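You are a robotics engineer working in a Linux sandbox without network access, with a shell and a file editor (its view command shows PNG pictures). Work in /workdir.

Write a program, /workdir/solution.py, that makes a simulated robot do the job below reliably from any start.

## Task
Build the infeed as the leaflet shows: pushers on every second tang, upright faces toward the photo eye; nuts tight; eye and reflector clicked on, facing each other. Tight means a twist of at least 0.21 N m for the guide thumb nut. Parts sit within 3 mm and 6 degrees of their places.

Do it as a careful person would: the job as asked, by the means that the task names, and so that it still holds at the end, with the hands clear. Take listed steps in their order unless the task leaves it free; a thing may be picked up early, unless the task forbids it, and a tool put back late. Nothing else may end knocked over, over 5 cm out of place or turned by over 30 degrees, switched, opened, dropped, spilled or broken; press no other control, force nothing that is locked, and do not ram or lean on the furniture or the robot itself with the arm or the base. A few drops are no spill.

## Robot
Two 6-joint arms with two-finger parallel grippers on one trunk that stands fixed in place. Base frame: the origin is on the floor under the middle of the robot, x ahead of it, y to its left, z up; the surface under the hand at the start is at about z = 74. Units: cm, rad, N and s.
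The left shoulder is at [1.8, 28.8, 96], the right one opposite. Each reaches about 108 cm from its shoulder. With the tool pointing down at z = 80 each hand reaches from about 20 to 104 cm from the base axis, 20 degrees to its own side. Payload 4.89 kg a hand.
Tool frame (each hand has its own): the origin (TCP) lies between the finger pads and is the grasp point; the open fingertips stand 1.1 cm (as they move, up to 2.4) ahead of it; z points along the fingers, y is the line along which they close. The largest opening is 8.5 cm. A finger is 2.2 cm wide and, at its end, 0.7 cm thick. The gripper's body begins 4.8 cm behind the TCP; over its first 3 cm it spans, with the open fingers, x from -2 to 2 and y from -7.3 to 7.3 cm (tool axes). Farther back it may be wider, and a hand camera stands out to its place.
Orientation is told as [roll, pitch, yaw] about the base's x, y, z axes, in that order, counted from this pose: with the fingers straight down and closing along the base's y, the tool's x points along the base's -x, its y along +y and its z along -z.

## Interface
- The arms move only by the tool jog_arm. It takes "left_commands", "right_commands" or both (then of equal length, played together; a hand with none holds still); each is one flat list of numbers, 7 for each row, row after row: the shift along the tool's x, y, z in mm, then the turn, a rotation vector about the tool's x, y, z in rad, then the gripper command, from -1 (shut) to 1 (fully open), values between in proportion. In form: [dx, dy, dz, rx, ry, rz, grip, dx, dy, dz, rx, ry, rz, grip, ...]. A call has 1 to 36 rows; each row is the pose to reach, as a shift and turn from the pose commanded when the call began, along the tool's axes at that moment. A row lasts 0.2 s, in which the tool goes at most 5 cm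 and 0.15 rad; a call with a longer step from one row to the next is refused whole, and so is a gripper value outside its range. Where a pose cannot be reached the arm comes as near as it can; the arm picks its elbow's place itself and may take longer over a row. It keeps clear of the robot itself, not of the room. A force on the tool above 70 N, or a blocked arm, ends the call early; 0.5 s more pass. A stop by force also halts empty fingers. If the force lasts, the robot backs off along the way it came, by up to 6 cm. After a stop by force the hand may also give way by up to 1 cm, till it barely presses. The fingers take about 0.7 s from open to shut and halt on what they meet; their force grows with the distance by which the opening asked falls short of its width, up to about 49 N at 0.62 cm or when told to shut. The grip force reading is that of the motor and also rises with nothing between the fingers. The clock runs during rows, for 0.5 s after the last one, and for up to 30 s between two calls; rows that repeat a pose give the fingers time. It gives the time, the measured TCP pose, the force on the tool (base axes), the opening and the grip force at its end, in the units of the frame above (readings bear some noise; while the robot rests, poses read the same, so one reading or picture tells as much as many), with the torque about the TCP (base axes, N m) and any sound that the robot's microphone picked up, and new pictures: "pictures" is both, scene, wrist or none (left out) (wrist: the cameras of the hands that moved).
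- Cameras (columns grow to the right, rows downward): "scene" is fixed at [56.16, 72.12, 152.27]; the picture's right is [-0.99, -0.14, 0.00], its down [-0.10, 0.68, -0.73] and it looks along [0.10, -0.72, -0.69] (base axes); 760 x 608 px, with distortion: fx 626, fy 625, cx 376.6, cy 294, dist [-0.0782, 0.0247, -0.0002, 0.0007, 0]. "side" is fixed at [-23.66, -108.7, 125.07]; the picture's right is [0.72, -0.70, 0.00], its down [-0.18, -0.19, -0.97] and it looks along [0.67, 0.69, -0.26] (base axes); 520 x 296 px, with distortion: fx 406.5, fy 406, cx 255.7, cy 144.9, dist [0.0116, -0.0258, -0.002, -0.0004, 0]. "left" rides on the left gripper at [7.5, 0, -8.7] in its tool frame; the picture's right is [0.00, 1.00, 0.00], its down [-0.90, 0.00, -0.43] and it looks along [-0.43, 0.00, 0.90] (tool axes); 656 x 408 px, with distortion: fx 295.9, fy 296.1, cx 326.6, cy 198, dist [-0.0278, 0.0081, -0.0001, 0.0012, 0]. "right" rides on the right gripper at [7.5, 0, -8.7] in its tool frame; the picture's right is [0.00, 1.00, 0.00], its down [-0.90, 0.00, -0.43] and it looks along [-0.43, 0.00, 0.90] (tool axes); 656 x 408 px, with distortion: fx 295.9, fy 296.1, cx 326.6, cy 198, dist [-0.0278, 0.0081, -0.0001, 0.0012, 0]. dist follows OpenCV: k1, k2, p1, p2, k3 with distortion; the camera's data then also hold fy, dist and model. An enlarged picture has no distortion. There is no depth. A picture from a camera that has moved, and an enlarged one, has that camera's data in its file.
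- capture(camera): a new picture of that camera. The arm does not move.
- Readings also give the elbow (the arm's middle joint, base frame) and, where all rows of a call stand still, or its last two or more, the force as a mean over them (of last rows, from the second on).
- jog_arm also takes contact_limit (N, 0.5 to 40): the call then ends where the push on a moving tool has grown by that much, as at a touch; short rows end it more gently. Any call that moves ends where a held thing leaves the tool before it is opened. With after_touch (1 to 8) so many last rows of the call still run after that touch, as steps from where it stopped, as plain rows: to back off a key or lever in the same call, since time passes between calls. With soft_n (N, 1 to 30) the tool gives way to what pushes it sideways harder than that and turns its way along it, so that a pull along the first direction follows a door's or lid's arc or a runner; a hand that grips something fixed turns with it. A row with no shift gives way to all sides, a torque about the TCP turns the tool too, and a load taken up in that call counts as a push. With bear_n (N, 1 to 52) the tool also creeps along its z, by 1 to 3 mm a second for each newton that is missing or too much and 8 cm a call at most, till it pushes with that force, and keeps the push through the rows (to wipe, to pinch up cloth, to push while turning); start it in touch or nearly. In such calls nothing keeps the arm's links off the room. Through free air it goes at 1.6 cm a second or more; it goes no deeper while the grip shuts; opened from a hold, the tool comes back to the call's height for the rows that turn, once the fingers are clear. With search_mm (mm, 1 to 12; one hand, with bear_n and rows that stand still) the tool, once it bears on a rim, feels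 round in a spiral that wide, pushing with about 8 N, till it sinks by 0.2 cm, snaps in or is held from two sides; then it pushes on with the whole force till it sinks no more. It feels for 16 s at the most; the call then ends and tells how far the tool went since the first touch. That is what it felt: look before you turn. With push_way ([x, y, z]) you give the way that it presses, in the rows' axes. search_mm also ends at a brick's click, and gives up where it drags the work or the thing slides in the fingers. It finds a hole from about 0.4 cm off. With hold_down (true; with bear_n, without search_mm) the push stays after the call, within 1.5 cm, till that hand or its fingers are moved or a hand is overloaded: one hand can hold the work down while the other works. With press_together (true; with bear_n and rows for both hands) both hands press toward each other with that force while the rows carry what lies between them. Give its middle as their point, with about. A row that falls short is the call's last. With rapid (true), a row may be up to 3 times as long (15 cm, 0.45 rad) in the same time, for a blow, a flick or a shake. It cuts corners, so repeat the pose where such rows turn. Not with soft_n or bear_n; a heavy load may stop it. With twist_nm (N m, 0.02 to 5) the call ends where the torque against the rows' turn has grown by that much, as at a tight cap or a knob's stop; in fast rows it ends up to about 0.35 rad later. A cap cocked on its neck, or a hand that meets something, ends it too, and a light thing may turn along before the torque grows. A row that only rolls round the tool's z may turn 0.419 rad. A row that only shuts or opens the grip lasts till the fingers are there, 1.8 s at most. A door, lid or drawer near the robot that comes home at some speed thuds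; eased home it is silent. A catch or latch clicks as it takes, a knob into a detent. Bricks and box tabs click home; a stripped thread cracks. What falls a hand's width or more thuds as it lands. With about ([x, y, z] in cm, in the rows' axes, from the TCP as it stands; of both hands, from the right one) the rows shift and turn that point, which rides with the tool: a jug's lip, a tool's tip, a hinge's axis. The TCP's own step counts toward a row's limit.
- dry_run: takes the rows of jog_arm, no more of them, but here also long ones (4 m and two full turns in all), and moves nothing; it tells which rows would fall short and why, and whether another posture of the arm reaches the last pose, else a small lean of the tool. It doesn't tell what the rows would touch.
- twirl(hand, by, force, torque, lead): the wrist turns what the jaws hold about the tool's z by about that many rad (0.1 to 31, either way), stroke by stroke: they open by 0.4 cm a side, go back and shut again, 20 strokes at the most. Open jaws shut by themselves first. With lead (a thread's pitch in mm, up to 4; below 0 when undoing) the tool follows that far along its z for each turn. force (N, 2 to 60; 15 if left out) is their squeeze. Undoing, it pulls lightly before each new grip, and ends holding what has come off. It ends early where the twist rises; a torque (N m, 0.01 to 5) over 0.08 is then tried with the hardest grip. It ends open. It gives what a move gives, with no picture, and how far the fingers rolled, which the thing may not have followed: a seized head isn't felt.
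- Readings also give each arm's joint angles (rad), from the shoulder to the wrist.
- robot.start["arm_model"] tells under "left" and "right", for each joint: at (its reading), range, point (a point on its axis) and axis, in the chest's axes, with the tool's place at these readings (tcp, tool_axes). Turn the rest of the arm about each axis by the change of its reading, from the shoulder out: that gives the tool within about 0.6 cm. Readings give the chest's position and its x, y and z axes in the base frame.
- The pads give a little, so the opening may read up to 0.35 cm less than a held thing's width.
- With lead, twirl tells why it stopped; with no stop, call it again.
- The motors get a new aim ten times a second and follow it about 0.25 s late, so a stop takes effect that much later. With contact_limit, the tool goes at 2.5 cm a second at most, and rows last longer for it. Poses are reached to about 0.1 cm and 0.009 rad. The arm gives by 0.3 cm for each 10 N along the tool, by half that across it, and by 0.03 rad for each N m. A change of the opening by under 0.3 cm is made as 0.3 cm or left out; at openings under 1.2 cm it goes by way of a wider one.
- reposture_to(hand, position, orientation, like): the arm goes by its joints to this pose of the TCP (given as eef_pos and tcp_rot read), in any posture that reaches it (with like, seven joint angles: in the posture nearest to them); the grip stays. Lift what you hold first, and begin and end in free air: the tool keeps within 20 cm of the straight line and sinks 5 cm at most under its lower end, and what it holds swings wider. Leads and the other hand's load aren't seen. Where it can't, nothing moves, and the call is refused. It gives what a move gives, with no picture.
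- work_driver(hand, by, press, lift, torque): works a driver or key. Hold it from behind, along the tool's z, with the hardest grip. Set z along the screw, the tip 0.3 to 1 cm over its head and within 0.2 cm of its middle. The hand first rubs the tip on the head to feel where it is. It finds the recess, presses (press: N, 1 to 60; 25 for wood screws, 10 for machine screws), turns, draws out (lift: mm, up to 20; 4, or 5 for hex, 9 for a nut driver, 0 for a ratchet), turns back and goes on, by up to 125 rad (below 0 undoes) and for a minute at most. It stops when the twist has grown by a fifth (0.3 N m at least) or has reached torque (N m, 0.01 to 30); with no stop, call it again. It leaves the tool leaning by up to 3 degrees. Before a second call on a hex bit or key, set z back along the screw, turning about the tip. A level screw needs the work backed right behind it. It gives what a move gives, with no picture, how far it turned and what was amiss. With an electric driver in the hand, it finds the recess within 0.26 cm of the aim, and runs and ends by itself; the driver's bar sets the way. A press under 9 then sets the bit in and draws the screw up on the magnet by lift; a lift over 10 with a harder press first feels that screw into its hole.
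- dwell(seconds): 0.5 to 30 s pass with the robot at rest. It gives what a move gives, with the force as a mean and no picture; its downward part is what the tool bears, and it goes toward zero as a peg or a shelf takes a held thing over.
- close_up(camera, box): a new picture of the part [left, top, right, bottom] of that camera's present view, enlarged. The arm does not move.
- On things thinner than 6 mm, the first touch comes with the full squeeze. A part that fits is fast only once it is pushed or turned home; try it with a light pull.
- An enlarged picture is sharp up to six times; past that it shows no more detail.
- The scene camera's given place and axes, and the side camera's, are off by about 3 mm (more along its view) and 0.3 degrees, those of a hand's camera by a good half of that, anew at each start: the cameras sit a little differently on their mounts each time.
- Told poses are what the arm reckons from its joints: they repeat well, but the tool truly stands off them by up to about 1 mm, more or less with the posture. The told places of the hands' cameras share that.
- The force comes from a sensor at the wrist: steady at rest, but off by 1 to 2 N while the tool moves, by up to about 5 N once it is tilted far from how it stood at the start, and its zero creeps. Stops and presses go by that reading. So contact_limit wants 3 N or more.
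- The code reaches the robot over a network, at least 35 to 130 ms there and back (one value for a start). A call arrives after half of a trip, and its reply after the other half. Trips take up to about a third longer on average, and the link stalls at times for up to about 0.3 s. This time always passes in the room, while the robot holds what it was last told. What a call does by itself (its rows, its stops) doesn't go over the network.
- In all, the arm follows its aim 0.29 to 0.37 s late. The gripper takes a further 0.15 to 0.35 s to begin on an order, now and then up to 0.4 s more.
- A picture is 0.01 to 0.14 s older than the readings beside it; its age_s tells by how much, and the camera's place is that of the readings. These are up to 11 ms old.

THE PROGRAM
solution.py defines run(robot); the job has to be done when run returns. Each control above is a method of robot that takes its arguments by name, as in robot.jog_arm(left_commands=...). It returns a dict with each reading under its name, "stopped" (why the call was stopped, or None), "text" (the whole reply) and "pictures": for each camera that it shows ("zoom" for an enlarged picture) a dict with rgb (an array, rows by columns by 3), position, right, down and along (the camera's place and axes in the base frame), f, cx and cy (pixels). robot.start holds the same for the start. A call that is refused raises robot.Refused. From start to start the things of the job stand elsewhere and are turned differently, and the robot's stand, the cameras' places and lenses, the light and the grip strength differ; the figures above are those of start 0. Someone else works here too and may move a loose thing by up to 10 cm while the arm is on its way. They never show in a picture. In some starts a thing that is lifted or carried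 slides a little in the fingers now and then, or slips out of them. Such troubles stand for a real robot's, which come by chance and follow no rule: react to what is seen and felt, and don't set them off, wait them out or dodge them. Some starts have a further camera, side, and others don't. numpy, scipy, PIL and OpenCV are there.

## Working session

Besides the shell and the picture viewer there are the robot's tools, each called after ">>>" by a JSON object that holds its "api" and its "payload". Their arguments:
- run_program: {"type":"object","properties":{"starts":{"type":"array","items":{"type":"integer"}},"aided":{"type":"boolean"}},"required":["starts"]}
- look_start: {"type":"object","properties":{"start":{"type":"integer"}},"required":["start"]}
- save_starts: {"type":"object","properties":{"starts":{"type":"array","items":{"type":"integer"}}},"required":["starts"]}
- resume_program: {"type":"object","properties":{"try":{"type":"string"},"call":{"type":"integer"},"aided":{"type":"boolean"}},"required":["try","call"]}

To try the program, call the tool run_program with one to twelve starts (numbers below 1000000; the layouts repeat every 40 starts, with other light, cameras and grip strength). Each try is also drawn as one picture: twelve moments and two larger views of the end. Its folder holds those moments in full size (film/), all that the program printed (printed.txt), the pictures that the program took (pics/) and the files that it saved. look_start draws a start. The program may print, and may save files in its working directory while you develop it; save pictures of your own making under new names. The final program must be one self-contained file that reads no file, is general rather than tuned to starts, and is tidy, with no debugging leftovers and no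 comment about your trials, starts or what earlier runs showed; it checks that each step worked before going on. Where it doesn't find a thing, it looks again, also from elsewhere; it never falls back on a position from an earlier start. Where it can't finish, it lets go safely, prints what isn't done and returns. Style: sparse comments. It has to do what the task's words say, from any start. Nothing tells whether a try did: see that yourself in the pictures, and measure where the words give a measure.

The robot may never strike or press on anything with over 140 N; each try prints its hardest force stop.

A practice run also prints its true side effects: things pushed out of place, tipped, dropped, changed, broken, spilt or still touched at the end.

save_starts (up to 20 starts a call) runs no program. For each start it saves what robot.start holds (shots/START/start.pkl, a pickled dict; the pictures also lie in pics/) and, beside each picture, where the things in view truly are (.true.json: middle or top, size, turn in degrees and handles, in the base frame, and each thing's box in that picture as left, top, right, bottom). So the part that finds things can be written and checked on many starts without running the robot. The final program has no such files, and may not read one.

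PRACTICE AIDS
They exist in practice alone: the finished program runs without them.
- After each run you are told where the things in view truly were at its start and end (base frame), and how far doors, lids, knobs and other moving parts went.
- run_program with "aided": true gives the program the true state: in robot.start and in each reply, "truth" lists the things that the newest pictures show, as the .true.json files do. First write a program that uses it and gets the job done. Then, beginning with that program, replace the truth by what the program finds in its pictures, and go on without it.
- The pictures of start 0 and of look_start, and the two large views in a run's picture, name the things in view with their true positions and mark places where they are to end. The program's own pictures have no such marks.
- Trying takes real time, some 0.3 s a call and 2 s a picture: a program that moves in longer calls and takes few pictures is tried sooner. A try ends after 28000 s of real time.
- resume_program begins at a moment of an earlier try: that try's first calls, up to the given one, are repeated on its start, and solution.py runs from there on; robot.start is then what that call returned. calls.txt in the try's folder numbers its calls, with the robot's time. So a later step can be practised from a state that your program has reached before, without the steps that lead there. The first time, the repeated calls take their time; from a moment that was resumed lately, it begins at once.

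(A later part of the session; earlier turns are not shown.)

```bash
cd /workdir && cat dev/a_geom.py dev/b_shape.py dev/c_parts.py
```

```text
"""Builds the infeed: pushers, wear strips, side guides, thumb nuts, photo eye and reflector.

Lengths are in cm, poses are 4 x 4 matrices in the base frame.
"""
import contextlib
import functools
import itertools
import re

import cv2
import numpy as np
from scipy import ndimage
from scipy.spatial.transform import Rotation

HANDS = ("left", "right")
X, Y, Z = np.eye(3)
TOOL_DOWN = np.diag([-1.0, 1.0, -1.0])
TABLE = 74.0
OPEN = 8.5


# ---------------------------------------------------------------- geometry

def rot(vector):
    return cv2.Rodrigues(np.asarray(vector, float))[0]


def rotvec(matrix):
    return Rotation.from_matrix(matrix[:3, :3]).as_rotvec()


def pose(place=(0, 0, 0), turn=None):
    T = np.eye(4)
    T[:3, 3] = place
    if turn is not None:
        T[:3, :3] = turn
    return T


def inv(T):
    return pose(-T[:3, :3].T @ T[:3, 3], T[:3, :3].T)


def apply(T, points):
    return np.asarray(points, float) @ T[:3, :3].T + T[:3, 3]


def shifted(T, by):
    return pose(T[:3, 3] + by, T[:3, :3])


def unit(v):
    return v / (np.linalg.norm(v, axis=-1, keepdims=True) + 1e-12)


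def wrap(angle):
    return (angle + np.pi) % (2 * np.pi) - np.pi


def heading(v):
    return np.arctan2(v[1], v[0])


def lean_between(a, b):
    """Rotation vector of the shortest turn from direction a to direction b."""
    axis = np.cross(a, b)
    return unit(axis) * np.arctan2(np.linalg.norm(axis), a @ b)


def grid_of(*axes):
    return np.stack(np.meshgrid(*axes, indexing="ij"), -1).reshape(-1, len(axes))


def tool_turn(yaw, lean=(0, 0, 0)):
    return rot(lean) @ rot(Z * yaw) @ TOOL_DOWN


def yaw_and_lean(T):
    lean = lean_between(-Z, T[:3, 2])
    return heading(-(rot(-lean) @ T[:3, 0])), lean


# ---------------------------------------------------------------- shapes

class Shape:
    """Convex prisms with points sampled along their edges."""

    def __init__(self, spacing):
        self.spacing = spacing
        self.planes, self.boxes, self.solids, self.samples = [], [], [], []

    def edge(self, a, b, face, other, weight, outline_only=False):
        length = np.linalg.norm(b - a)
        count, weight = int(length / self.spacing + 0.637) or 1, weight * (0.3 if length > 20 else 1)
        for t in (np.arange(count) + 0.5) / count:
            self.samples.append([*(a + t * (b - a)), *unit(b - a), *face, *other, weight, outline_only])

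    def prism(self, outline, low, high, frame=np.eye(4), weight=1.0, smooth=False, open_foot=False):
        outline = np.asarray(outline, float)
        foot, top = (apply(frame, np.c_[outline, np.full(len(outline), z)]) for z in (low, high))
        up = frame[:3, 2]
        sides = unit(np.cross(np.roll(foot, -1, 0) - foot, up))
        for i in range(len(outline) if weight else 0):
            self.edge(top[i - 1], top[i], up, sides[i - 1], weight)
            self.edge(foot[i], top[i], sides[i - 1], sides[i], weight, smooth)
            if not open_foot:
                self.edge(foot[i - 1], foot[i], -up, sides[i - 1], weight)
        normals = np.vstack([sides, up, -up])
        self.planes.append(np.c_[normals, np.sum(normals * np.vstack([foot, top[0], foot[0]]), 1)])
        self.solids.append(np.vstack([foot, top]))
        least, most = np.r_[outline.min(0), low], np.r_[outline.max(0), high]
        self.boxes.append((frame @ pose((least + most) / 2), (most - least) / 2))
        return self

    def box(self, xs, ys, zs, **options):
        (x0, x1), (y0, y1) = sorted(xs), sorted(ys)
        return self.prism([(x0, y0), (x1, y0), (x1, y1), (x0, y1)], *zs, **options)

    def rod(self, x, y, radius, zs, sides=24, **options):
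        turns = np.arange(sides) * 2 * np.pi / sides
        self.prism(np.c_[np.cos(turns), np.sin(turns)] * radius + [x, y], *zs, smooth=True, **options)
        if radius > 1:
            frame, half = self.boxes.pop()
            self.boxes += [(frame @ pose(turn=rot(Z * k * np.pi / 4)), half * [1, 0.41, 1]) for k in range(4)]
        return self

    def mark(self, corners, normal, weight=1.0):
        corners = np.asarray(corners, float)
        for a, b in zip(np.roll(corners, 1, 0), corners):
            self.edge(a, b, normal, normal, weight)
        return self

    def ring(self, centre, radius, normal=Z, weight=1.0):
        turns = np.arange(24) * np.pi / 12
        return self.mark(np.c_[np.cos(turns), np.sin(turns), 0 * turns] * radius + centre, normal, weight)

    def done(self):
        table = np.array(self.samples).reshape(-1, 14)
        self.points, self.tangents, self.faces, self.others = (table[:, i:i + 3] for i in (0, 3, 6, 9))
        self.weights, self.outline_only = table[:, 12], table[:, 13] > 0
        self.corners = np.vstack(self.solids)
        self.middle = (self.corners.min(0) + self.corners.max(0)) / 2
        self.radius = np.linalg.norm(self.corners - self.middle, axis=1).max()
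        self.levers = np.sqrt(self.radius ** 2 - np.ptp(self.corners, axis=0) ** 2 / 4)
        self.frames = np.array([frame for frame, _ in self.boxes])
        self.halves = np.array([half for _, half in self.boxes])
        return self

    def skin(self, solid, density):
        """Points spread evenly over the bare faces of one solid, each with its normal."""
        low, size = self.solids[solid].min(0) - 0.25, np.ptp(self.solids[solid], axis=0) + 0.5
        cloud = low + size * (np.arange(2 * density * size.prod())[:, None] * [0.8191725, 0.6710436, 0.5497005] % 1)
        rows = []
        for *normal, offset in self.planes[solid]:
            height = cloud @ normal - offset
            points = (cloud - np.outer(height, normal))[np.abs(height) < 0.25]
            depths = np.array([(points @ planes[:, :3].T - planes[:, 3]).max(1) for planes in self.planes])
            rows += [[*point, *normal] for point in points[(depths[solid] < 1e-6) & (np.sum(depths < 1e-6, 0) == 1)]]
        return np.array(rows).reshape(-1, 6)

    def hits(self, T, eye, points, grow=0.0):
        """For each solid and each ray from the eye through a point: where it enters, as a share of the way there."""
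        eye, points = apply(inv(T), eye), apply(inv(T), points)
        entries = np.full((len(self.planes), len(points)), np.inf)
        rays = points - eye
        near = np.linalg.norm(np.cross(unit(rays), self.middle - eye), axis=1) < self.radius + 2 * grow
        for entry, planes in zip(entries, self.planes if near.any() else ()):
            rate = rays[near] @ planes[:, :3].T
            t = (planes[:, 3] + grow - planes[:, :3] @ eye) / np.where(rate == 0, 1e-12, rate)
            enter = np.maximum(np.where(rate < 0, t, -np.inf).max(1), 0)
            entry[near] = np.where(enter < np.where(rate >= 0, t, np.inf).min(1), enter, np.inf)
        return entries

    def hides(self, T, eye, points, grow=0.0):
        return self.hits(T, eye, points, grow).min(0) < 1


# ---------------------------------------------------------------- the kit
# Conveyor frame: origin on the deck at the middle tang, x toward the photo eye, y toward the eye's side.
# Part frames: origin under the socket or between the holes, z up as built, x the way the part faces.

DECK = 4.4
TANG_PITCH = 3.81
STUD = np.array([8.5, 3.5, 2.6])
PEG = np.array([16.2, 4.0, 2.5])
ACROSS_Y = pose(turn=rot(X * np.pi / 2))
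ALONG_X = pose(turn=np.column_stack([Y, Z, X]))
HALF_TURN = pose(turn=rot(Z * np.pi))
SIGNS = ((1, 1), (-1, 1), (-1, -1), (1, -1))


def rectangle(x, y, z, half_x, half_y):
    return [(x + i * half_x, y + j * half_y, z) for i, j in SIGNS]


def conveyor_shape():
    shape = Shape(0.25)
    for side in (1, -1):
        y = side * PEG[1]
        shape.box((-14.42, 17.9), (side * 1.03, side * 5.97), (-2.5, 0), weight=0.4)
        shape.box((PEG[0] - 1.07, PEG[0] + 1.07), (y - 1.08, y + 1.08), (0, 1.26))
        shape.box((PEG[0] - 0.42, PEG[0] + 0.42), (y - 0.42, y + 0.42), (1.26, PEG[2] - 0.1), weight=0)
        shape.mark(rectangle(PEG[0], y, PEG[2], 0.3, 0.3), Z, 2)
    for i, j in SIGNS:
        shape.rod(i * STUD[0], j * STUD[1], 0.4, (0, STUD[2] - 0.1), sides=8, weight=0)
        shape.ring(STUD * [i, j, 1], 0.3)
    for x in np.arange(-3, 4) * TANG_PITCH:
        shape.mark(rectangle(x, 0, -0.22, 1.19, 0.8), Z)
        shape.box((x - 0.5, x + 0.5), (-0.2, 0.2), (-0.22, 1.22), weight=0.5)
        shape.mark(rectangle(x, 0, 1.41, 0.4, 0.1), Z)
    shape.box((-14.4, 17.9), (-1.03, 1.03), (-2.5, -0.3), weight=0)
    for x in (-10.9, 14.4):
        shape.box((x - 1.5, x + 1.5), (-5.5, 5.5), (-DECK, -2.5), weight=0)
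        shape.box((x - 1.5, x + 1.5), (-8.6, 8.6), (-DECK, 0.4 - DECK), weight=0)
        for y in (-7.3, 7.3):
            shape.rod(x, y, 0.8, (-DECK, 1.1 - DECK), sides=8, weight=0)
    return shape.done()


def leaflet_shape():
    sheet = pose((0, -9.4, 0.2), rot(-X * 0.5))
    shape = Shape(1.0).box((-21, 21), (0, 0.2), (0, 30), frame=sheet)
    shape.box((-21, 21), (-9.2, 9.65), (0, 0.3), weight=0)
    return shape.box((-15, 15), (0.3, 10), (6, 28), frame=sheet, weight=0).done()


def finger_reach(gap):
    """How far the fingertips stand ahead of the TCP."""
    return np.sqrt(5.75 ** 2 - (gap / 2 - 0.565) ** 2) - 3.33


@functools.lru_cache(maxsize=None)
def gripper_shape(gap, whole=True):
    tip, inner = finger_reach(gap), gap / 2
    shape = Shape(1.0)
    stairs = ((1.1, 0, 0.72, 0, 1), (1.1, 0, 1.38, 0.7, 4), (1.9, 0, 2.0, 3.9, 4.6), (1.9, 1, 3.3, 4.5, 5.6),
              (1.9, 2, min(4.7, 7.3 - inner), 5.6, 7.3))
    for side, (wide, within, without, near, far) in itertools.product((1, -1), stairs):
        ys = side * (max(inner - within, min(inner, 0.8)) - 0.2 * (not whole)), side * (inner + without)
        shape.box((-wide, wide), ys, (tip - far, tip - near), weight=0)
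    shape.box((-2, 2), (-6.1 - 0.14 * gap, 6.1 + 0.14 * gap), (-9.5, -4.8), weight=0)
    if whole:
        shape.box((-5.6, 3.8), (-4.3, 4.3), (-21, -7.8), weight=0)
        shape.box((-6.5, 6.5), (-6.5, 6.5), (-30, -18), weight=0)
        shape.box((3.8, 9.8), (-2.2, 2.2), (-12.2, -8.9), weight=0)
    return shape.done()


class Kind:
    """One sort of part.

    paints: the colours of its solids, the most telling one first.
    grips: closing axis, width, a point between the faces, and how far past it the fingertips go.
    rests: the direction that points down as it may lie, and how many turns it then is from upright.
    tips: directions that may point down when it is let go to fall flat.
    """

    def __init__(self, name, shape, paints, grips, rests, twins=(), tips=(), turned=False, hull=None):
        self.name, self.shape, self.paints, self.grips = name, shape.done(), paints, grips
        self.paint, self.painted = next(iter(paints.items()))
        self.twins, self.tips, self.turned = [np.eye(4), *twins], [unit(np.array(down)) for down in tips], turned
        self.long = self.shape.radius > 10
        density = 1.0 if self.long else 4.0
        self.skins = {paint: hull.skin(0, density) if hull else np.vstack([shape.skin(i, density) for i in solids])
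                      for paint, solids in paints.items()}
        self.rests = [(unit(np.array(down, float)), turns) for down, turns in rests]

    def lying(self, down, place, yaw):
        """Its pose on the table with its middle over `place`."""
        turn = rot(Z * yaw) @ (rot(lean_between(down, -Z)) if down[2] < 0.999 else rot(X * np.pi))
        middle = turn @ self.shape.middle
        return pose((place[0] - middle[0], place[1] - middle[1], TABLE - (self.shape.corners @ turn[2]).min()), turn)

    def rest(self, T):
        return max(self.rests, key=lambda rest: -rest[0] @ T[2, :3])

    def plain(self, T):
        """Of the poses that look the same as T, the one for which the rests and grips are given."""
        if self.turned:
            return T @ pose(turn=rot(Z * heading(-T[2])))
        if self is STRIP and T[2, 2] < 0:
            return T @ pose(2 * self.shape.middle, rot(X * np.pi))
        return T



SOCKET = rectangle(0, 0, 0.13, 0.43, 0.43)
CONVEYOR, LEAFLET = conveyor_shape(), leaflet_shape()
BENCH = Shape(1.0).box((-63.3, 66.7), (-26.8, 43), (-DECK - 3, -DECK), weight=0).done()
SURROUNDINGS = (Shape(1.0).box((-64, -33), (21.5, 43), (-DECK, 9.5 - DECK), weight=0)
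                .box((-64, 67), (41, 50), (-DECK, 80), weight=0).done())
PUSHER = Kind(
    "pusher",
    Shape(0.15).prism([(-1.08, 0), (1.08, 0), (1.08, 4.56), (0.49, 4.56), (-1.08, 2.12)], -0.79, 0.79, ACROSS_Y),
    {"warm": [0]}, [(Y, 1.6, (0, 0, 2.1), 0.5), (X, 2.2, (0, 0, 1.5), 0.6), (Z, 4.6, (0.6, 0, 2.28), 0.6)],
    [(-Z, 0), (Y, 1), (-Y, 1), (X, 1), (-X, 1), ((-2.44, 0, 1.57), 2)])
STRIP = Kind(
    "wear strip",
    Shape(0.3).box((-13.48, 13.48), (-2.39, 2.39), (0, 1.19)).ring((8.5, 0, 1.19), 0.6).ring((-8.5, 0, 1.19), 0.6),
    {"green": [0]}, [(Y, 4.8, (0, 0, 0.6), 0.3), (Z, 1.2, (0, -1.7, 0.6), 0.55), (-Z, 1.2, (0, 1.7, 0.6), 0.55)],
    [(-Z, 0)], [HALF_TURN], [(0, 1.3, -1), (0, -1.3, -1)])
GUIDE = Kind(
    "side guide",
    Shape(0.3).box((-13.5, 13.5), (-1.25, 1.37), (0, 0.37)).box((-13.5, 13.5), (1.37, 1.74), (0, 2.05))
    .ring((8.5, 0, 0.37), 0.5).ring((-8.5, 0, 0.37), 0.5).ring((8.5, 0, 0), 0.5, -Z).ring((-8.5, 0, 0), 0.5, -Z),
    {"pale": [0, 1]}, [(Y, 0.4, (0, 1.555, 1.3), 0.55), (Z, 0.4, (0, -0.5, 0.185), 0.55)],
    [(-Z, 0), (Y, 1), ((0, -1.68, 2.62), 2)], tips=[(0, 1, -1)],
    hull=Shape(1.0).prism([(-1.25, 0), (1.74, 0), (1.74, 2.05), (1.37, 2.05), (-1.25, 0.37)], -13.5, 13.5, ALONG_X))
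NUT = Kind(
    "thumb nut",
    Shape(0.15).rod(0, 0, 1.39, (2.11, 3.1), weight=0.5).rod(0, 0, 1.32, (3.1, 3.2), open_foot=True)
    .rod(0, 0, 0.79, (0, 2.11)).ring((0, 0, 3.2), 0.48),
    {"dark": [0, 1], "brass": [2]}, [(Y, 2.8, (0, 0, 2.65), 0.55), (Z, 3.2, (0, 0, 1.6), 0.6), (Y, 1.6, (0, 0, 0.8), 0.5)],
    [(-Z, 0), ((2.11, 0, -0.6), 1), (X, 1), (Z, 2)], turned=True)
EYE = Kind(
    "photo eye",
    Shape(0.15).box((-1.19, 1.19), (-1.18, 1.18), (0, 3.59)).rod(0, 2.35, 0.72, (1.19, 1.6), frame=ALONG_X, weight=2)
    .rod(0, 2.57, 0.36, (-1.98, -1.19), frame=ALONG_X, weight=2).mark(SOCKET, -Z, 2),
    {"blue": [0]},
    [(Y, 2.4, (0, 0, 2.0), 0.6), (X, 3.6, (-0.19, 0, 2.5), 0.6), (Z, 3.6, (0, 0, 1.8), 0.6)],
    [(Y, 1), (-Y, 1), (-Z, 0), (Z, 2), ((1.63, 0, -0.41), 1), ((-2.21, 0, -0.79), 1)])
REFLECTOR = Kind(
    "reflector",
    Shape(0.15).box((-0.88, 0.88), (-1.19, 1.19), (0, 3.59)).box((0.88, 1.23), (-0.99, 0.99), (1.21, 3.38), weight=2)
    .mark(SOCKET, -Z, 2),
    {"warm": [1], "pale": [0]},
    [(Y, 2.4, (0, 0, 2.0), 0.6), (X, 2.15, (0.18, 0, 2.3), 0.6), (Z, 3.6, (0, 0, 1.8), 0.6)],
    [(-X, 1), (-Z, 0), (Y, 1), (-Y, 1), (X, 1), (Z, 2)])
KIT = {PUSHER: 4, STRIP: 2, GUIDE: 2, NUT: 4, EYE: 1, REFLECTOR: 1}
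```

>>> {"api": "run_program", "payload": {"starts": [51,48,59,49,46,69]}}

```text
start 51: the program ran to its end; ended at 1361 s after 405 calls; force stops 0; side effects: none; picture: runs/017_start51/film.png
truly, at the start (base frame, cm): chain pusher middle [57.4, 23.7, 76.3], turned -2.0 degrees; chain pusher middle [61.9, 14.9, 76.3], turned 158.0 degrees; chain pusher middle [66.0, 2.2, 76.3], turned 92.0 degrees; chain pusher middle [57.2, 4.7, 76.3], turned 73.0 degrees; wear strip middle [74.1, 31.4, 74.6], turned 5.0 degrees; side guide middle [79.7, -12.8, 75.0], turned 0.0 degrees; wear strip middle [73.2, 47.9, 74.6], turned -3.0 degrees; side guide middle [75.7, -26.8, 75.0], turned 2.0 degrees; guide thumb nut middle [56.0, -0.7, 75.6], turned -126.0 degrees; guide thumb nut middle [60.6, -7.5, 75.6], turned 171.0 degrees; guide thumb nut middle [69.0, 13.2, 75.6], turned 72.0 degrees; guide thumb nut middle [70.3, 24.8, 75.6], turned 97.0 degrees; photo eye middle [91.2, -36.2, 75.2], turned -141.0 degrees; reflector middle [86.1, -20.9, 75.1], turned 66.0 degrees
truly, at the end (base frame, cm): chain pusher middle [79.0, 2.9, 80.5], turned -90.0 degrees; chain pusher middle [79.0, 18.1, 80.5], turned -90.0 degrees; chain pusher middle [79.0, -4.8, 80.5], turned -90.0 degrees; chain pusher middle [79.0, 10.5, 80.5], turned -90.0 degrees; wear strip middle [82.5, 6.7, 79.1], turned 90.0 degrees; side guide middle [82.3, 6.6, 80.7], turned 90.0 degrees; wear strip middle [75.5, 6.7, 79.1], turned 90.0 degrees; side guide middle [75.7, 6.7, 80.7], turned -90.0 degrees; guide thumb nut middle [82.5, 15.2, 81.7], turned -34.0 degrees; guide thumb nut middle [75.5, -1.8, 81.7], turned 81.0 degrees; guide thumb nut middle [75.5, 15.2,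 81.7], turned -12.0 degrees; guide thumb nut middle [82.5, -1.8, 81.7], turned 11.0 degrees; photo eye middle [83.2, -9.5, 81.5], turned -90.0 degrees; reflector middle [75.2, -9.5, 81.5], turned -90.0 degrees
real time 1061 cpu 47 MB 463

start 48: the program ran to its end; ended at 1315 s after 379 calls; force stops 0; side effects: none; picture: runs/017_start48/film.png
truly, at the start (base frame, cm): chain pusher middle [63.5, 19.4, 76.3], turned -134.0 degrees; chain pusher middle [66.2, 10.4, 76.3], turned -108.0 degrees; chain pusher middle [60.0, 8.4, 76.3], turned -58.0 degrees; chain pusher middle [60.3, -12.6, 76.3], turned 150.0 degrees; wear strip middle [68.7, 28.0, 74.6], turned -2.0 degrees; side guide middle [72.1, -19.4, 75.0], turned -4.0 degrees; wear strip middle [73.4, 51.1, 74.6], turned 88.0 degrees; side guide middle [71.0, -28.7, 75.0], turned 2.0 degrees; guide thumb nut middle [53.1, 16.2, 75.6], turned 67.0 degrees; guide thumb nut middle [55.1, 5.8, 75.6], turned 97.0 degrees; guide thumb nut middle [58.3, 22.0, 75.6], turned 164.0 degrees; guide thumb nut middle [52.0, -3.5, 75.6], turned 9.0 degrees; photo eye middle [53.4, -11.8, 75.2], turned -117.0 degrees; reflector middle [59.8, -42.5, 75.1], turned -152.0 degrees
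truly, at the end (base frame, cm): chain pusher middle [74.0, -4.7, 80.5], turned -90.0 degrees; chain pusher middle [74.0, 18.1, 80.5], turned -90.0 degrees; chain pusher middle [74.0, 10.5, 80.5], turned -90.0 degrees; chain pusher middle [74.0, 2.9, 80.5], turned -90.0 degrees; wear strip middle [70.5, 6.7, 79.1], turned 90.0 degrees; side guide middle [77.3, 6.7, 80.7], turned 90.0 degrees; wear strip middle [77.5, 6.7, 79.1], turned 90.0 degrees; side guide middle [70.7, 6.6, 80.7], turned -90.0 degrees; guide thumb nut middle [70.5, -1.8, 81.7], turned -125.0 degrees; guide thumb nut middle [70.5, 15.2, 81.7], turned 5.0 degrees; guide thumb nut middle [77.5, 15.2, 81.7], turned 162.0 degrees; guide thumb nut middle [77.5, -1.8, 81.7], turned -77.0 degrees; photo eye middle [78.2, -9.5, 81.5], turned -90.0 degrees; reflector middle [70.2, -9.5, 81.5], turned -90.0 degrees
real time 1049 cpu 47 MB 486

start 59: the program ran to its end; ended at 1407 s after 601 calls; force stops 0; side effects: none; picture: runs/017_start59/film.png
truly, at the start (base frame, cm): chain pusher middle [60.9, 33.5, 76.3], turned 109.0 degrees; chain pusher middle [67.6, 9.6, 76.3], turned 56.0 degrees; chain pusher middle [57.2, 12.8, 76.3], turned 10.0 degrees; chain pusher middle [54.4, 1.5, 76.3], turned -143.0 degrees; wear strip middle [77.7, 31.9, 74.6], turned -4.0 degrees; side guide middle [74.2, -9.8, 75.0], turned 3.0 degrees; wear strip middle [82.4, 53.2, 74.6], turned -67.0 degrees; side guide middle [103.4, -17.7, 75.0], turned 10.0 degrees; guide thumb nut middle [61.3, 19.0, 75.6], turned -50.0 degrees; guide thumb nut middle [62.5, -0.6, 75.6], turned -138.0 degrees; guide thumb nut middle [61.1, 28.4, 75.6], turned -89.0 degrees; guide thumb nut middle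 [87.8, 3.4, 75.6], turned -24.0 degrees; photo eye middle [79.3, -27.9, 75.2], turned 5.0 degrees; reflector middle [59.8, -18.7, 75.1], turned -66.0 degrees
truly, at the end (base frame, cm): chain pusher middle [79.0, 15.5, 80.5], turned -92.0 degrees; chain pusher middle [79.0, 7.9, 80.5], turned -90.0 degrees; chain pusher middle [79.0, 23.1, 80.5], turned -94.0 degrees; chain pusher middle [79.0, 0.2, 80.5], turned -90.0 degrees; wear strip middle [75.5, 11.7, 79.1], turned 90.0 degrees; side guide middle [72.6, -16.2, 75.0], turned 149.0 degrees; wear strip middle [82.4, 11.7, 79.1], turned -90.0 degrees; side guide middle [75.7, 11.6, 80.7], turned -90.0 degrees; guide thumb nut middle [61.3, 19.0, 75.6], turned -50.0 degrees; guide thumb nut middle [62.5, -0.6, 75.6], turned -138.0 degrees; guide thumb nut middle [61.1, 28.4, 75.6], turned -89.0 degrees; guide thumb nut middle [86.7, 6.3, 75.6], turned 138.0 degrees; photo eye middle [79.3, -27.9, 75.2], turned 5.0 degrees; reflector middle [59.8, -18.7, 75.1], turned -66.0 degrees
Trying again: the side guide has slid between the fingers
Trying again: the side guide met something over its place
Trying again: the side guide met something over its place
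Trying again: the side guide met something over its place
Trying again: the side guide met something over its place
Trying again: the side guide met something over its place
Trying again: the side guide met something over its place
Trying again: the side guide met something over its place
Trying again: the side guide met something over its place
Trying again: the side guide is no longer where it was
Trying again: the side guide met something over its place
Trying again: the side guide met something over its place
Trying again: the side guide met something over its place
Trying again: the side guide met something over its place
Trying again: the side guide met something over its place
Trying again: the side guide met something over its place
Trying again: the side guide met something over its place
Trying again: the side guide met something over its place
Trying again: the side guide met something over its place
Not done: a side guide could not be brought to its place. Still to fit: 1 x side guide, 4 x thumb nut, 1 x photo eye, 1 x reflector
real time 1193 cpu 184 MB 489

start 49: the program ran to its end; ended at 1356 s after 399 calls; force stops 0; side effects: none; picture: runs/017_start49/film.png
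truly, at the start (base frame, cm): chain pusher middle [60.9, 38.6, 76.3], turned 36.0 degrees; chain pusher middle [69.0, 8.9, 76.3], turned -125.0 degrees; chain pusher middle [87.9, -2.6, 76.3], turned -158.0 degrees; chain pusher middle [70.0, -36.4, 76.3], turned -126.0 degrees; wear strip middle [75.5, 19.5, 74.6], turned -9.0 degrees; side guide middle [73.9, -23.6, 75.0], turned 0.0 degrees; wear strip middle [83.5, 29.6, 74.6], turned -7.0 degrees; side guide middle [89.1, -34.3, 75.0], turned 8.0 degrees; guide thumb nut middle [68.9, -3.6, 75.6], turned -165.0 degrees; guide thumb nut middle [70.4, -30.1, 75.6], turned -101.0 degrees; guide thumb nut middle [60.5, -12.4, 75.6], turned 50.0 degrees; guide thumb nut middle [60.8, -18.2, 75.6], turned -136.0 degrees; photo eye middle [82.8, -45.5, 75.2], turned -155.0 degrees; reflector middle [91.3, -21.0, 75.1], turned -64.0 degrees
truly, at the end (base frame, cm): chain pusher middle [79.0, 5.5, 80.5], turned -90.0 degrees; chain pusher middle [79.0, -2.1, 80.5], turned -90.0 degrees; chain pusher middle [79.0, 13.1, 80.5], turned -90.0 degrees; chain pusher middle [79.0, -9.7, 80.5], turned -90.0 degrees; wear strip middle [75.5, 1.6, 79.1], turned 90.0 degrees; side guide middle [82.3, 1.7, 80.7], turned 90.0 degrees; wear strip middle [82.5, 1.6, 79.1], turned -90.0 degrees; side guide middle [75.8, 1.6, 80.7], turned -90.0 degrees; guide thumb nut middle [75.5, -6.8, 81.7], turned -162.0 degrees; guide thumb nut middle [82.5, 10.2, 81.7], turned 32.0 degrees; guide thumb nut middle [75.5, 10.2, 81.7], turned 144.0 degrees; guide thumb nut middle [82.5, -6.8, 81.7], turned 134.0 degrees; photo eye middle [83.2, -14.5, 81.5], turned -90.0 degrees; reflector middle [75.2, -14.5, 81.5], turned -90.0 degrees
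Trying again: the thumb nut is not between the fingers
real time 1077 cpu 45 MB 488

start 46: the program ran to its end; ended at 1279 s after 373 calls; force stops 0; side effects: none; picture: runs/017_start46/film.png
truly, at the start (base frame, cm): chain pusher middle [64.0, 18.0, 76.3], turned 77.0 degrees; chain pusher middle [64.6, 27.4, 76.3], turned 61.0 degrees; chain pusher middle [52.2, 12.0, 76.3], turned 159.0 degrees; chain pusher middle [65.1, 9.8, 76.3], turned -60.0 degrees; wear strip middle [64.4, 39.1, 74.6], turned -2.0 degrees; side guide middle [93.1, -16.7, 75.0], turned 109.0 degrees; wear strip middle [69.1, 58.9, 74.6], turned 79.0 degrees; side guide middle [56.5, -27.5, 75.0], turned -118.0 degrees; guide thumb nut middle [66.7, -7.5, 75.6], turned -129.0 degrees; guide thumb nut middle [74.6, -6.9, 75.6], turned 61.0 degrees; guide thumb nut middle [53.0, 24.6, 75.6], turned -175.0 degrees; guide thumb nut middle [57.0, 15.4, 75.6], turned 127.0 degrees; photo eye middle [59.3, -5.7, 75.2], turned -61.0 degrees; reflector middle [82.0, -5.7, 75.1], turned 120.0 degrees
truly, at the end (base frame, cm): chain pusher middle [74.0, 12.9, 80.5], turned -90.0 degrees; chain pusher middle [74.0, 20.5, 80.5], turned -90.0 degrees; chain pusher middle [74.0, 5.2, 80.5], turned -90.0 degrees; chain pusher middle [74.0, 28.1, 80.5], turned -90.0 degrees; wear strip middle [70.5, 16.7, 79.1], turned -90.0 degrees; side guide middle [77.3, 16.6, 80.7], turned 90.0 degrees; wear strip middle [77.5, 16.7, 79.1], turned 90.0 degrees; side guide middle [70.8, 16.6, 80.7], turned -90.0 degrees; guide thumb nut middle [70.5, 25.2, 81.7], turned 146.0 degrees; guide thumb nut middle [77.5, 8.2, 81.7], turned -25.0 degrees; guide thumb nut middle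 [77.5, 25.2, 81.7], turned 179.0 degrees; guide thumb nut middle [70.5, 8.2, 81.7], turned -49.0 degrees; photo eye middle [78.2, 0.5, 81.5], turned -90.0 degrees; reflector middle [70.2, 0.5, 81.5], turned -90.0 degrees
real time 1007 cpu 40 MB 475

start 69: the program ran to its end; ended at 1292 s after 384 calls; force stops 0; side effects: none; picture: runs/017_start69/film.png
truly, at the start (base frame, cm): chain pusher middle [57.3, 18.5, 76.3], turned 30.0 degrees; chain pusher middle [55.4, 0.5, 76.3], turned 165.0 degrees; chain pusher middle [86.6, 1.6, 76.3], turned -25.0 degrees; chain pusher middle [57.8, -21.6, 76.3], turned 59.0 degrees; wear strip middle [76.9, 14.5, 74.6], turned -10.0 degrees; side guide middle [77.0, -26.0, 75.0], turned 8.0 degrees; wear strip middle [68.6, 31.5, 74.6], turned 22.0 degrees; side guide middle [90.7, -34.1, 75.0], turned 173.0 degrees; guide thumb nut middle [86.4, -4.8, 75.6], turned 17.0 degrees; guide thumb nut middle [62.8, -34.0, 75.6], turned -8.0 degrees; guide thumb nut middle [64.1, -1.5, 75.6], turned -59.0 degrees; guide thumb nut middle [59.8, -15.8, 75.6], turned 132.0 degrees; photo eye middle [73.2, -41.1, 75.2], turned -72.0 degrees; reflector middle [52.2, -34.0, 75.1], turned -49.0 degrees
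truly, at the end (base frame, cm): chain pusher middle [74.0, -14.8, 80.5], turned -90.0 degrees; chain pusher middle [74.0, -7.1, 80.5], turned -90.0 degrees; chain pusher middle [74.0, 0.5, 80.5], turned -90.0 degrees; chain pusher middle [74.0, 8.1, 80.5], turned -90.0 degrees; wear strip middle [70.5, -3.3, 79.1], turned -90.0 degrees; side guide middle [70.7, -3.3, 80.7], turned -90.0 degrees; wear strip middle [77.5, -3.3, 79.1], turned 90.0 degrees; side guide middle [77.3, -3.3, 80.7], turned 90.0 degrees; guide thumb nut middle [70.5, 5.2, 81.7], turned -74.0 degrees; guide thumb nut middle [77.5, -11.8, 81.7], turned -94.0 degrees; guide thumb nut middle [77.5, 5.2, 81.7], turned 122.0 degrees; guide thumb nut middle [70.5, -11.8, 81.7], turned 49.0 degrees; photo eye middle [78.2, -19.5, 81.5], turned -90.0 degrees; reflector middle [70.2, -19.5, 81.5], turned -90.0 degrees
real time 1033 cpu 39 MB 455
```

```bash
cd /workdir && cat dev/d_kin.py dev/e_fit.py
```

```text
# ---------------------------------------------------------------- arm kinematics

class Kinematics:
    """Closed-form reach and wrist angle of one arm, in its elbow-up posture."""

    def __init__(self, start, hand):
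        model = start["arm_model"][hand]
        point = np.array(model["point"]) + start["chest position"]
        axis = np.array(model["axis"])
        tcp = np.array(model["tcp"]) + start["chest position"]
        tool = np.array(model["tool_axes"])
        across = axis[1]

        def span(a, b):
            return np.linalg.norm(np.cross(a - b, across))

        self.base = point[0]
        self.side = (point[5] - point[0]) @ across
        self.upper, self.fore = span(point[3], point[1]), span(point[4], point[3])
        self.shortest, self.longest = 27.0, self.upper + self.fore
        self.link = abs((point[6] - point[5]) @ axis[5])
        self.length = (tcp - point[5]) @ tool[2]
        self.limit = model["range"][6][1]

    def solve(self, T):
        """For one pose or a stack: the arm's stretch in cm, the wrist's roll from its middle, and its bend."""
        x, y, z, place = np.moveaxis(T[..., :3, :], -1, 0)
        centre = place - self.length * z - self.base
        radius = np.maximum(np.linalg.norm(centre[..., :2], axis=-1), abs(self.side) + 1e-6)
        swing = np.arctan2(centre[..., 1], centre[..., 0]) - np.arcsin(self.side / radius)
        across = np.stack([-np.sin(swing), np.cos(swing), 0 * swing], -1)
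        ahead = np.cross(z, across)
        stretch = np.linalg.norm(centre - self.link * unit(ahead) - self.side * across, axis=-1)
        roll = np.arctan2(np.sum(ahead * y, -1), -np.sum(ahead * x, -1))
        return stretch, -roll, np.linalg.norm(ahead, axis=-1)

    def spare(self, T):
        """Spare reach in cm; negative where the arm cannot take the pose or back away from it."""
        stretch, roll, bend = self.solve(T)
        spare = np.minimum(self.longest - stretch, self.solve(T @ pose(-10 * Z))[0] - self.shortest)
        return np.where((np.abs(roll) < self.limit - 0.15) & (bend > 0.4), spare, -10.0)


# ---------------------------------------------------------------- fitting shapes to pictures

class View:
    """A picture with its camera, and what the grippers may hide in it."""

    def __init__(self, picture, correction=np.eye(4)):
        self.rgb = picture["rgb"].astype(np.float32)
        axes = np.column_stack([picture["right"], picture["down"], picture["along"]])
        self.told = pose(picture["position"], Rotation.from_matrix(axes).as_matrix())
        self.T = self.told @ correction
        self.focal = np.array([picture["f"], picture.get("fy", picture["f"])])
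        self.centre = np.array([picture["cx"], picture["cy"]])
        self.dist = np.array(picture.get("dist", np.zeros(5)), float)
        self.size = np.array(self.rgb.shape[1::-1])
        self.blockers = []

    def pixels(self, local):
        x, y = np.moveaxis(local[..., :2] / np.maximum(local[..., 2:], 0.05), -1, 0)
        k1, k2, p1, p2, k3 = self.dist
        r2 = np.minimum(x * x + y * y, 4.0)
        gain = 1 + r2 * (k1 + r2 * (k2 + r2 * k3))
        bent = [x * gain + 2 * p1 * x * y + p2 * (r2 + 2 * x * x), y * gain + p1 * (r2 + 2 * y * y) + 2 * p2 * x * y]
        return np.stack(bent, -1) * self.focal + self.centre

    def project(self, points):
        return self.pixels(apply(inv(self.T), points))

    def ground(self, pixels, height):
        """Where the rays through these pixels meet a level plane."""
        lens = np.array([[self.focal[0], 0, self.centre[0]], [0, self.focal[1], self.centre[1]], [0, 0, 1]])
        flat = cv2.undistortPoints(np.asarray(pixels, float).reshape(-1, 1, 2), lens, self.dist)[:, 0]
        rays = np.c_[flat, np.ones(len(flat))] @ self.T[:3, :3].T
        return self.T[:3, 3] + rays * (height - self.T[2, 3]) / np.minimum(rays[:, 2:], -1e-3)

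    def sample(self, pixels, image=None):
        pixels = np.asarray(pixels, np.float32)
        return cv2.remap(self.rgb if image is None else image, pixels[..., 0], pixels[..., 1], cv2.INTER_LINEAR,
                         borderMode=cv2.BORDER_REPLICATE)

    def sees(self, points, others=(), margin=3):
        local = apply(inv(self.T), points)
        pixels = self.pixels(local)
        seen = np.all((pixels > margin) & (pixels < self.size - 1 - margin), -1) & (local[..., 2] > 2)
        for shape, T in [*self.blockers, *others]:
            if seen.any():
                seen[seen] = ~shape.hides(T, self.T[:3, 3], points[seen], 0.06)
        return seen


class Edges:
    """The contrast across each visible edge point of a shape, out to `reach` on either side."""

    def __init__(self, view, shape, T, reach, others=()):
        self.view = view
        eye = apply(inv(T), view.T[:3, 3])
        sight = unit(eye - shape.points)
        facing = np.sum(sight * shape.faces, 1), np.sum(sight * shape.others, 1)
        most, least = np.maximum(*facing), np.minimum(*facing)
        keep = np.where(shape.outline_only, (most > 0) & (least <= 0), most > 0.03)
        keep &= np.abs(np.sum(sight * shape.tangents, 1)) < 0.95
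        lifted = apply(T, shape.points + 0.08 * unit(shape.faces + shape.others))
        keep[keep] = view.sees(lifted[keep], others)
        keep[keep] = ~shape.hides(T, view.T[:3, 3], lifted[keep])
        self.count = int(keep.sum())
        if not self.count:
            return
        self.points, self.weights = shape.points[keep], shape.weights[keep]
        local = apply(inv(view.T) @ T, self.points)
        self.scale = view.focal[0] / np.median(local[:, 2])
        self.start = view.pixels(local)
        along = unit(view.project(apply(T, self.points + 0.01 * shape.tangents[keep])) - self.start)
        self.across = along[:, ::-1] * [1, -1]
        self.span = int(reach * self.scale) + 4
        steps = np.arange(-self.span - 1, self.span + 2)
        line = self.start[:, None] + steps[:, None] * self.across[:, None]
        profile = sum(view.sample(line + s * along[:, None]) for s in (-2, -1, 0, 1, 2)) / 5
        profile = ndimage.gaussian_filter1d(profile, 0.7, axis=1, mode="nearest")
        self.slope = np.linalg.norm(profile[:, 2:] - profile[:, :-2], axis=2)
        contrast = self.slope / (np.linalg.norm(profile[:, 1:-1], axis=2) + 50)
        peak = self.slope >= ndimage.maximum_filter1d(self.slope, 3, axis=1)
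        peak[:, [0, -1]] = False
        self.strength = peak * contrast ** 2 / (contrast ** 2 + 0.07 ** 2)

    def offsets(self, T, camera=None):
        moved = self.view.pixels(apply(inv(self.view.T if camera is None else camera) @ T, self.points))
        return np.sum((moved - self.start) * self.across, 1)

    def nearest(self, expected, width):
        """Sub-pixel offset and weight of the best edge near each expected offset."""
        steps = np.arange(-self.span, self.span + 1)
        merit = self.strength * np.sqrt(self.slope) * np.exp(-0.5 * ((steps - expected[:, None]) / width) ** 2)
        rows, best = np.arange(self.count), np.clip(merit.argmax(1), 1, 2 * self.span - 1)
        a, b, c = (self.slope[rows, best + i] for i in (-1, 0, 1))
        fine = np.clip(0.5 * (c - a) / np.maximum(2 * b - a - c, 1e-6), -0.5, 0.5)
        return steps[best] + fine, self.strength[rows, best] * self.weights


def robust_solve(groups, predict, prior, widths=(0.06, 0.04, 0.03)):
    """Parameters that bring predict(edges, parameters) onto the edges found; `prior` holds their spreads."""
    values = np.zeros(len(prior))
    step = np.eye(len(prior)) * 1e-4
    for width in widths:
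        found = [g.nearest(predict(g, values), max(width * g.scale, 1.0)) for g in groups]
        for _ in range(3):
            normal = np.diag(1 / np.square(prior))
            pull = -normal @ values
            for g, (target, weight) in zip(groups, found):
                now = predict(g, values)
                slopes = np.stack([predict(g, values + s) - now for s in step], 1) / 1e-4
                spread = max(width * g.scale / 2, 0.5)
                weight = weight / (1 + ((target - now) / spread) ** 2) / (4 * spread ** 2)
                normal += slopes.T @ (slopes * weight[:, None])
                pull += slopes.T @ (weight * (target - now))
            values = values + np.linalg.solve(normal, pull)
    return values


def agreement(groups, T):
    """Share of the visible edge points that lie on an edge of the picture."""
    hit = total = 0.0
    for g in groups:
        now = g.offsets(T)
        width = max(0.04 * g.scale, 1.0)
        target, weight = g.nearest(now, width)
        hit += np.sum(weight * np.exp(-0.5 * ((target - now) / width) ** 2))
        total += g.weights.sum()
    return hit / max(total, 1e-9)


def fit(views, shape, T, freedom, others=(), frame=None):
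    """Moves a shape from T onto its edges in the views. Gives the pose, the agreement and the number of points.

    `freedom` is how far it may shift along and turn about the axes of `frame` (level, at its middle, if left out).
    """
    freedom = np.asarray(freedom, float)
    free = np.flatnonzero(freedom)
    frame = pose(apply(T, shape.middle)) if frame is None else frame
    lever = np.where(free < 3, 1.0, shape.radius)

    def moved(T, values):
        twist = np.zeros(6)
        twist[free] = values
        return frame @ pose(twist[:3], rot(twist[3:])) @ inv(frame) @ T

    def look(T, reach):
        return [g for g in (Edges(view, shape, T, reach, others) for view in views) if g.count]

    span = freedom[free] * lever
    for _ in range(2):
        groups = look(T, np.linalg.norm(span))
        if not groups:
            return T, 0.0, 0
        pitch = max(np.sort(span)[-3:].max() / 7, 0.03)
        axes = [np.arange(-int(s / pitch), int(s / pitch) + 1) * pitch for s in span]
        grid = np.stack(np.meshgrid(*axes), -1).reshape(-1, len(free)) / lever
        score = -0.01 * np.linalg.norm(grid / freedom[free], axis=1) * sum(g.weights.sum() for g in groups)
        for g in groups:
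            slopes = np.stack([g.offsets(moved(T, s)) for s in np.eye(len(free)) * 1e-3], 1) / 1e-3
            blur = max(0.6 * pitch * g.scale, 0.8)
            soft = np.minimum(ndimage.gaussian_filter1d(g.strength, blur, axis=1) * blur * 2.5,
                              ndimage.maximum_filter1d(g.strength, 2 * int(2 * blur) + 1, axis=1))
            index = np.clip(np.rint(grid @ slopes.T).astype(int) + g.span, 0, 2 * g.span)
            score += soft[np.arange(g.count), index] @ g.weights
        T = moved(T, grid[score.argmax()])
        if pitch < 0.07:
            break
        span = np.minimum(span, 1.5 * pitch)
    groups = look(T, 0.15)
    if not groups:
        return T, 0.0, 0
    T = moved(T, robust_solve(groups, lambda g, values: g.offsets(moved(T, values)), freedom[free] / 2))
    return T, agreement(groups, T), sum(g.count for g in groups)


def polish(views, shape, T, others):
    """As `fit`, but free in all six ways and from close to the mark."""
    def moved(T, twist):
        return T @ pose(shape.middle + twist[:3], rot(twist[3:])) @ pose(-shape.middle)

    for width in (0.16, 0.1, 0.06, 0.04):
        groups = [g for g in (Edges(view, shape, T, 2 * width, others) for view in views) if g.count]
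        prior = 0.2 / np.r_[1, 1, 1, shape.levers]
        T = moved(T, robust_solve(groups, lambda g, twist: g.offsets(moved(T, twist)), prior, [width]))
    return T, agreement(groups, T), sum(g.count for g in groups)


def calibrate(looks, shape, T):
    """The error of a hand camera's mount, from two sets of pictures of a level shape at opposite turns of the hand."""
    places = [fit(views, shape, T, (0.8, 0.8, 0.5, 0, 0, 0))[0][:3, 3] for views in looks]
    T = pose([*np.mean(places, 0)[:2], T[2, 3]], T[:3, :3])
    correction = pose(np.mean([(T[:3, 3] - place) @ views[0].told[:3, :3] for place, views in zip(places, looks)], 0))
    views = sum(looks, [])
    prior = [0.2, 0.2, 0.2, 0.003, 0.003, 0.003, 0.5, 0.5, 0.02]

    def placed(values):
        return pose(T[:3, 3] + [*values[6:8], 0], rot(Z * values[8]) @ T[:3, :3])

    def predict(edges, values):
        return edges.offsets(placed(values), edges.view.T @ pose(values[:3], rot(values[3:6])))

    for width in (0.15, 0.08, 0.05):
        for view in views:
            view.T = view.told @ correction
        groups = [g for g in (Edges(view, shape, T, 2 * width) for view in views) if g.count]
        values = robust_solve(groups, predict, prior, (width, 0.7 * width))
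        T, correction = placed(values), correction @ pose(values[:3], rot(values[3:6]))
    for view in views:
        view.T = view.told @ correction
    return correction, T, agreement([g for g in (Edges(view, shape, T, 0.1) for view in views) if g.count], T)
```

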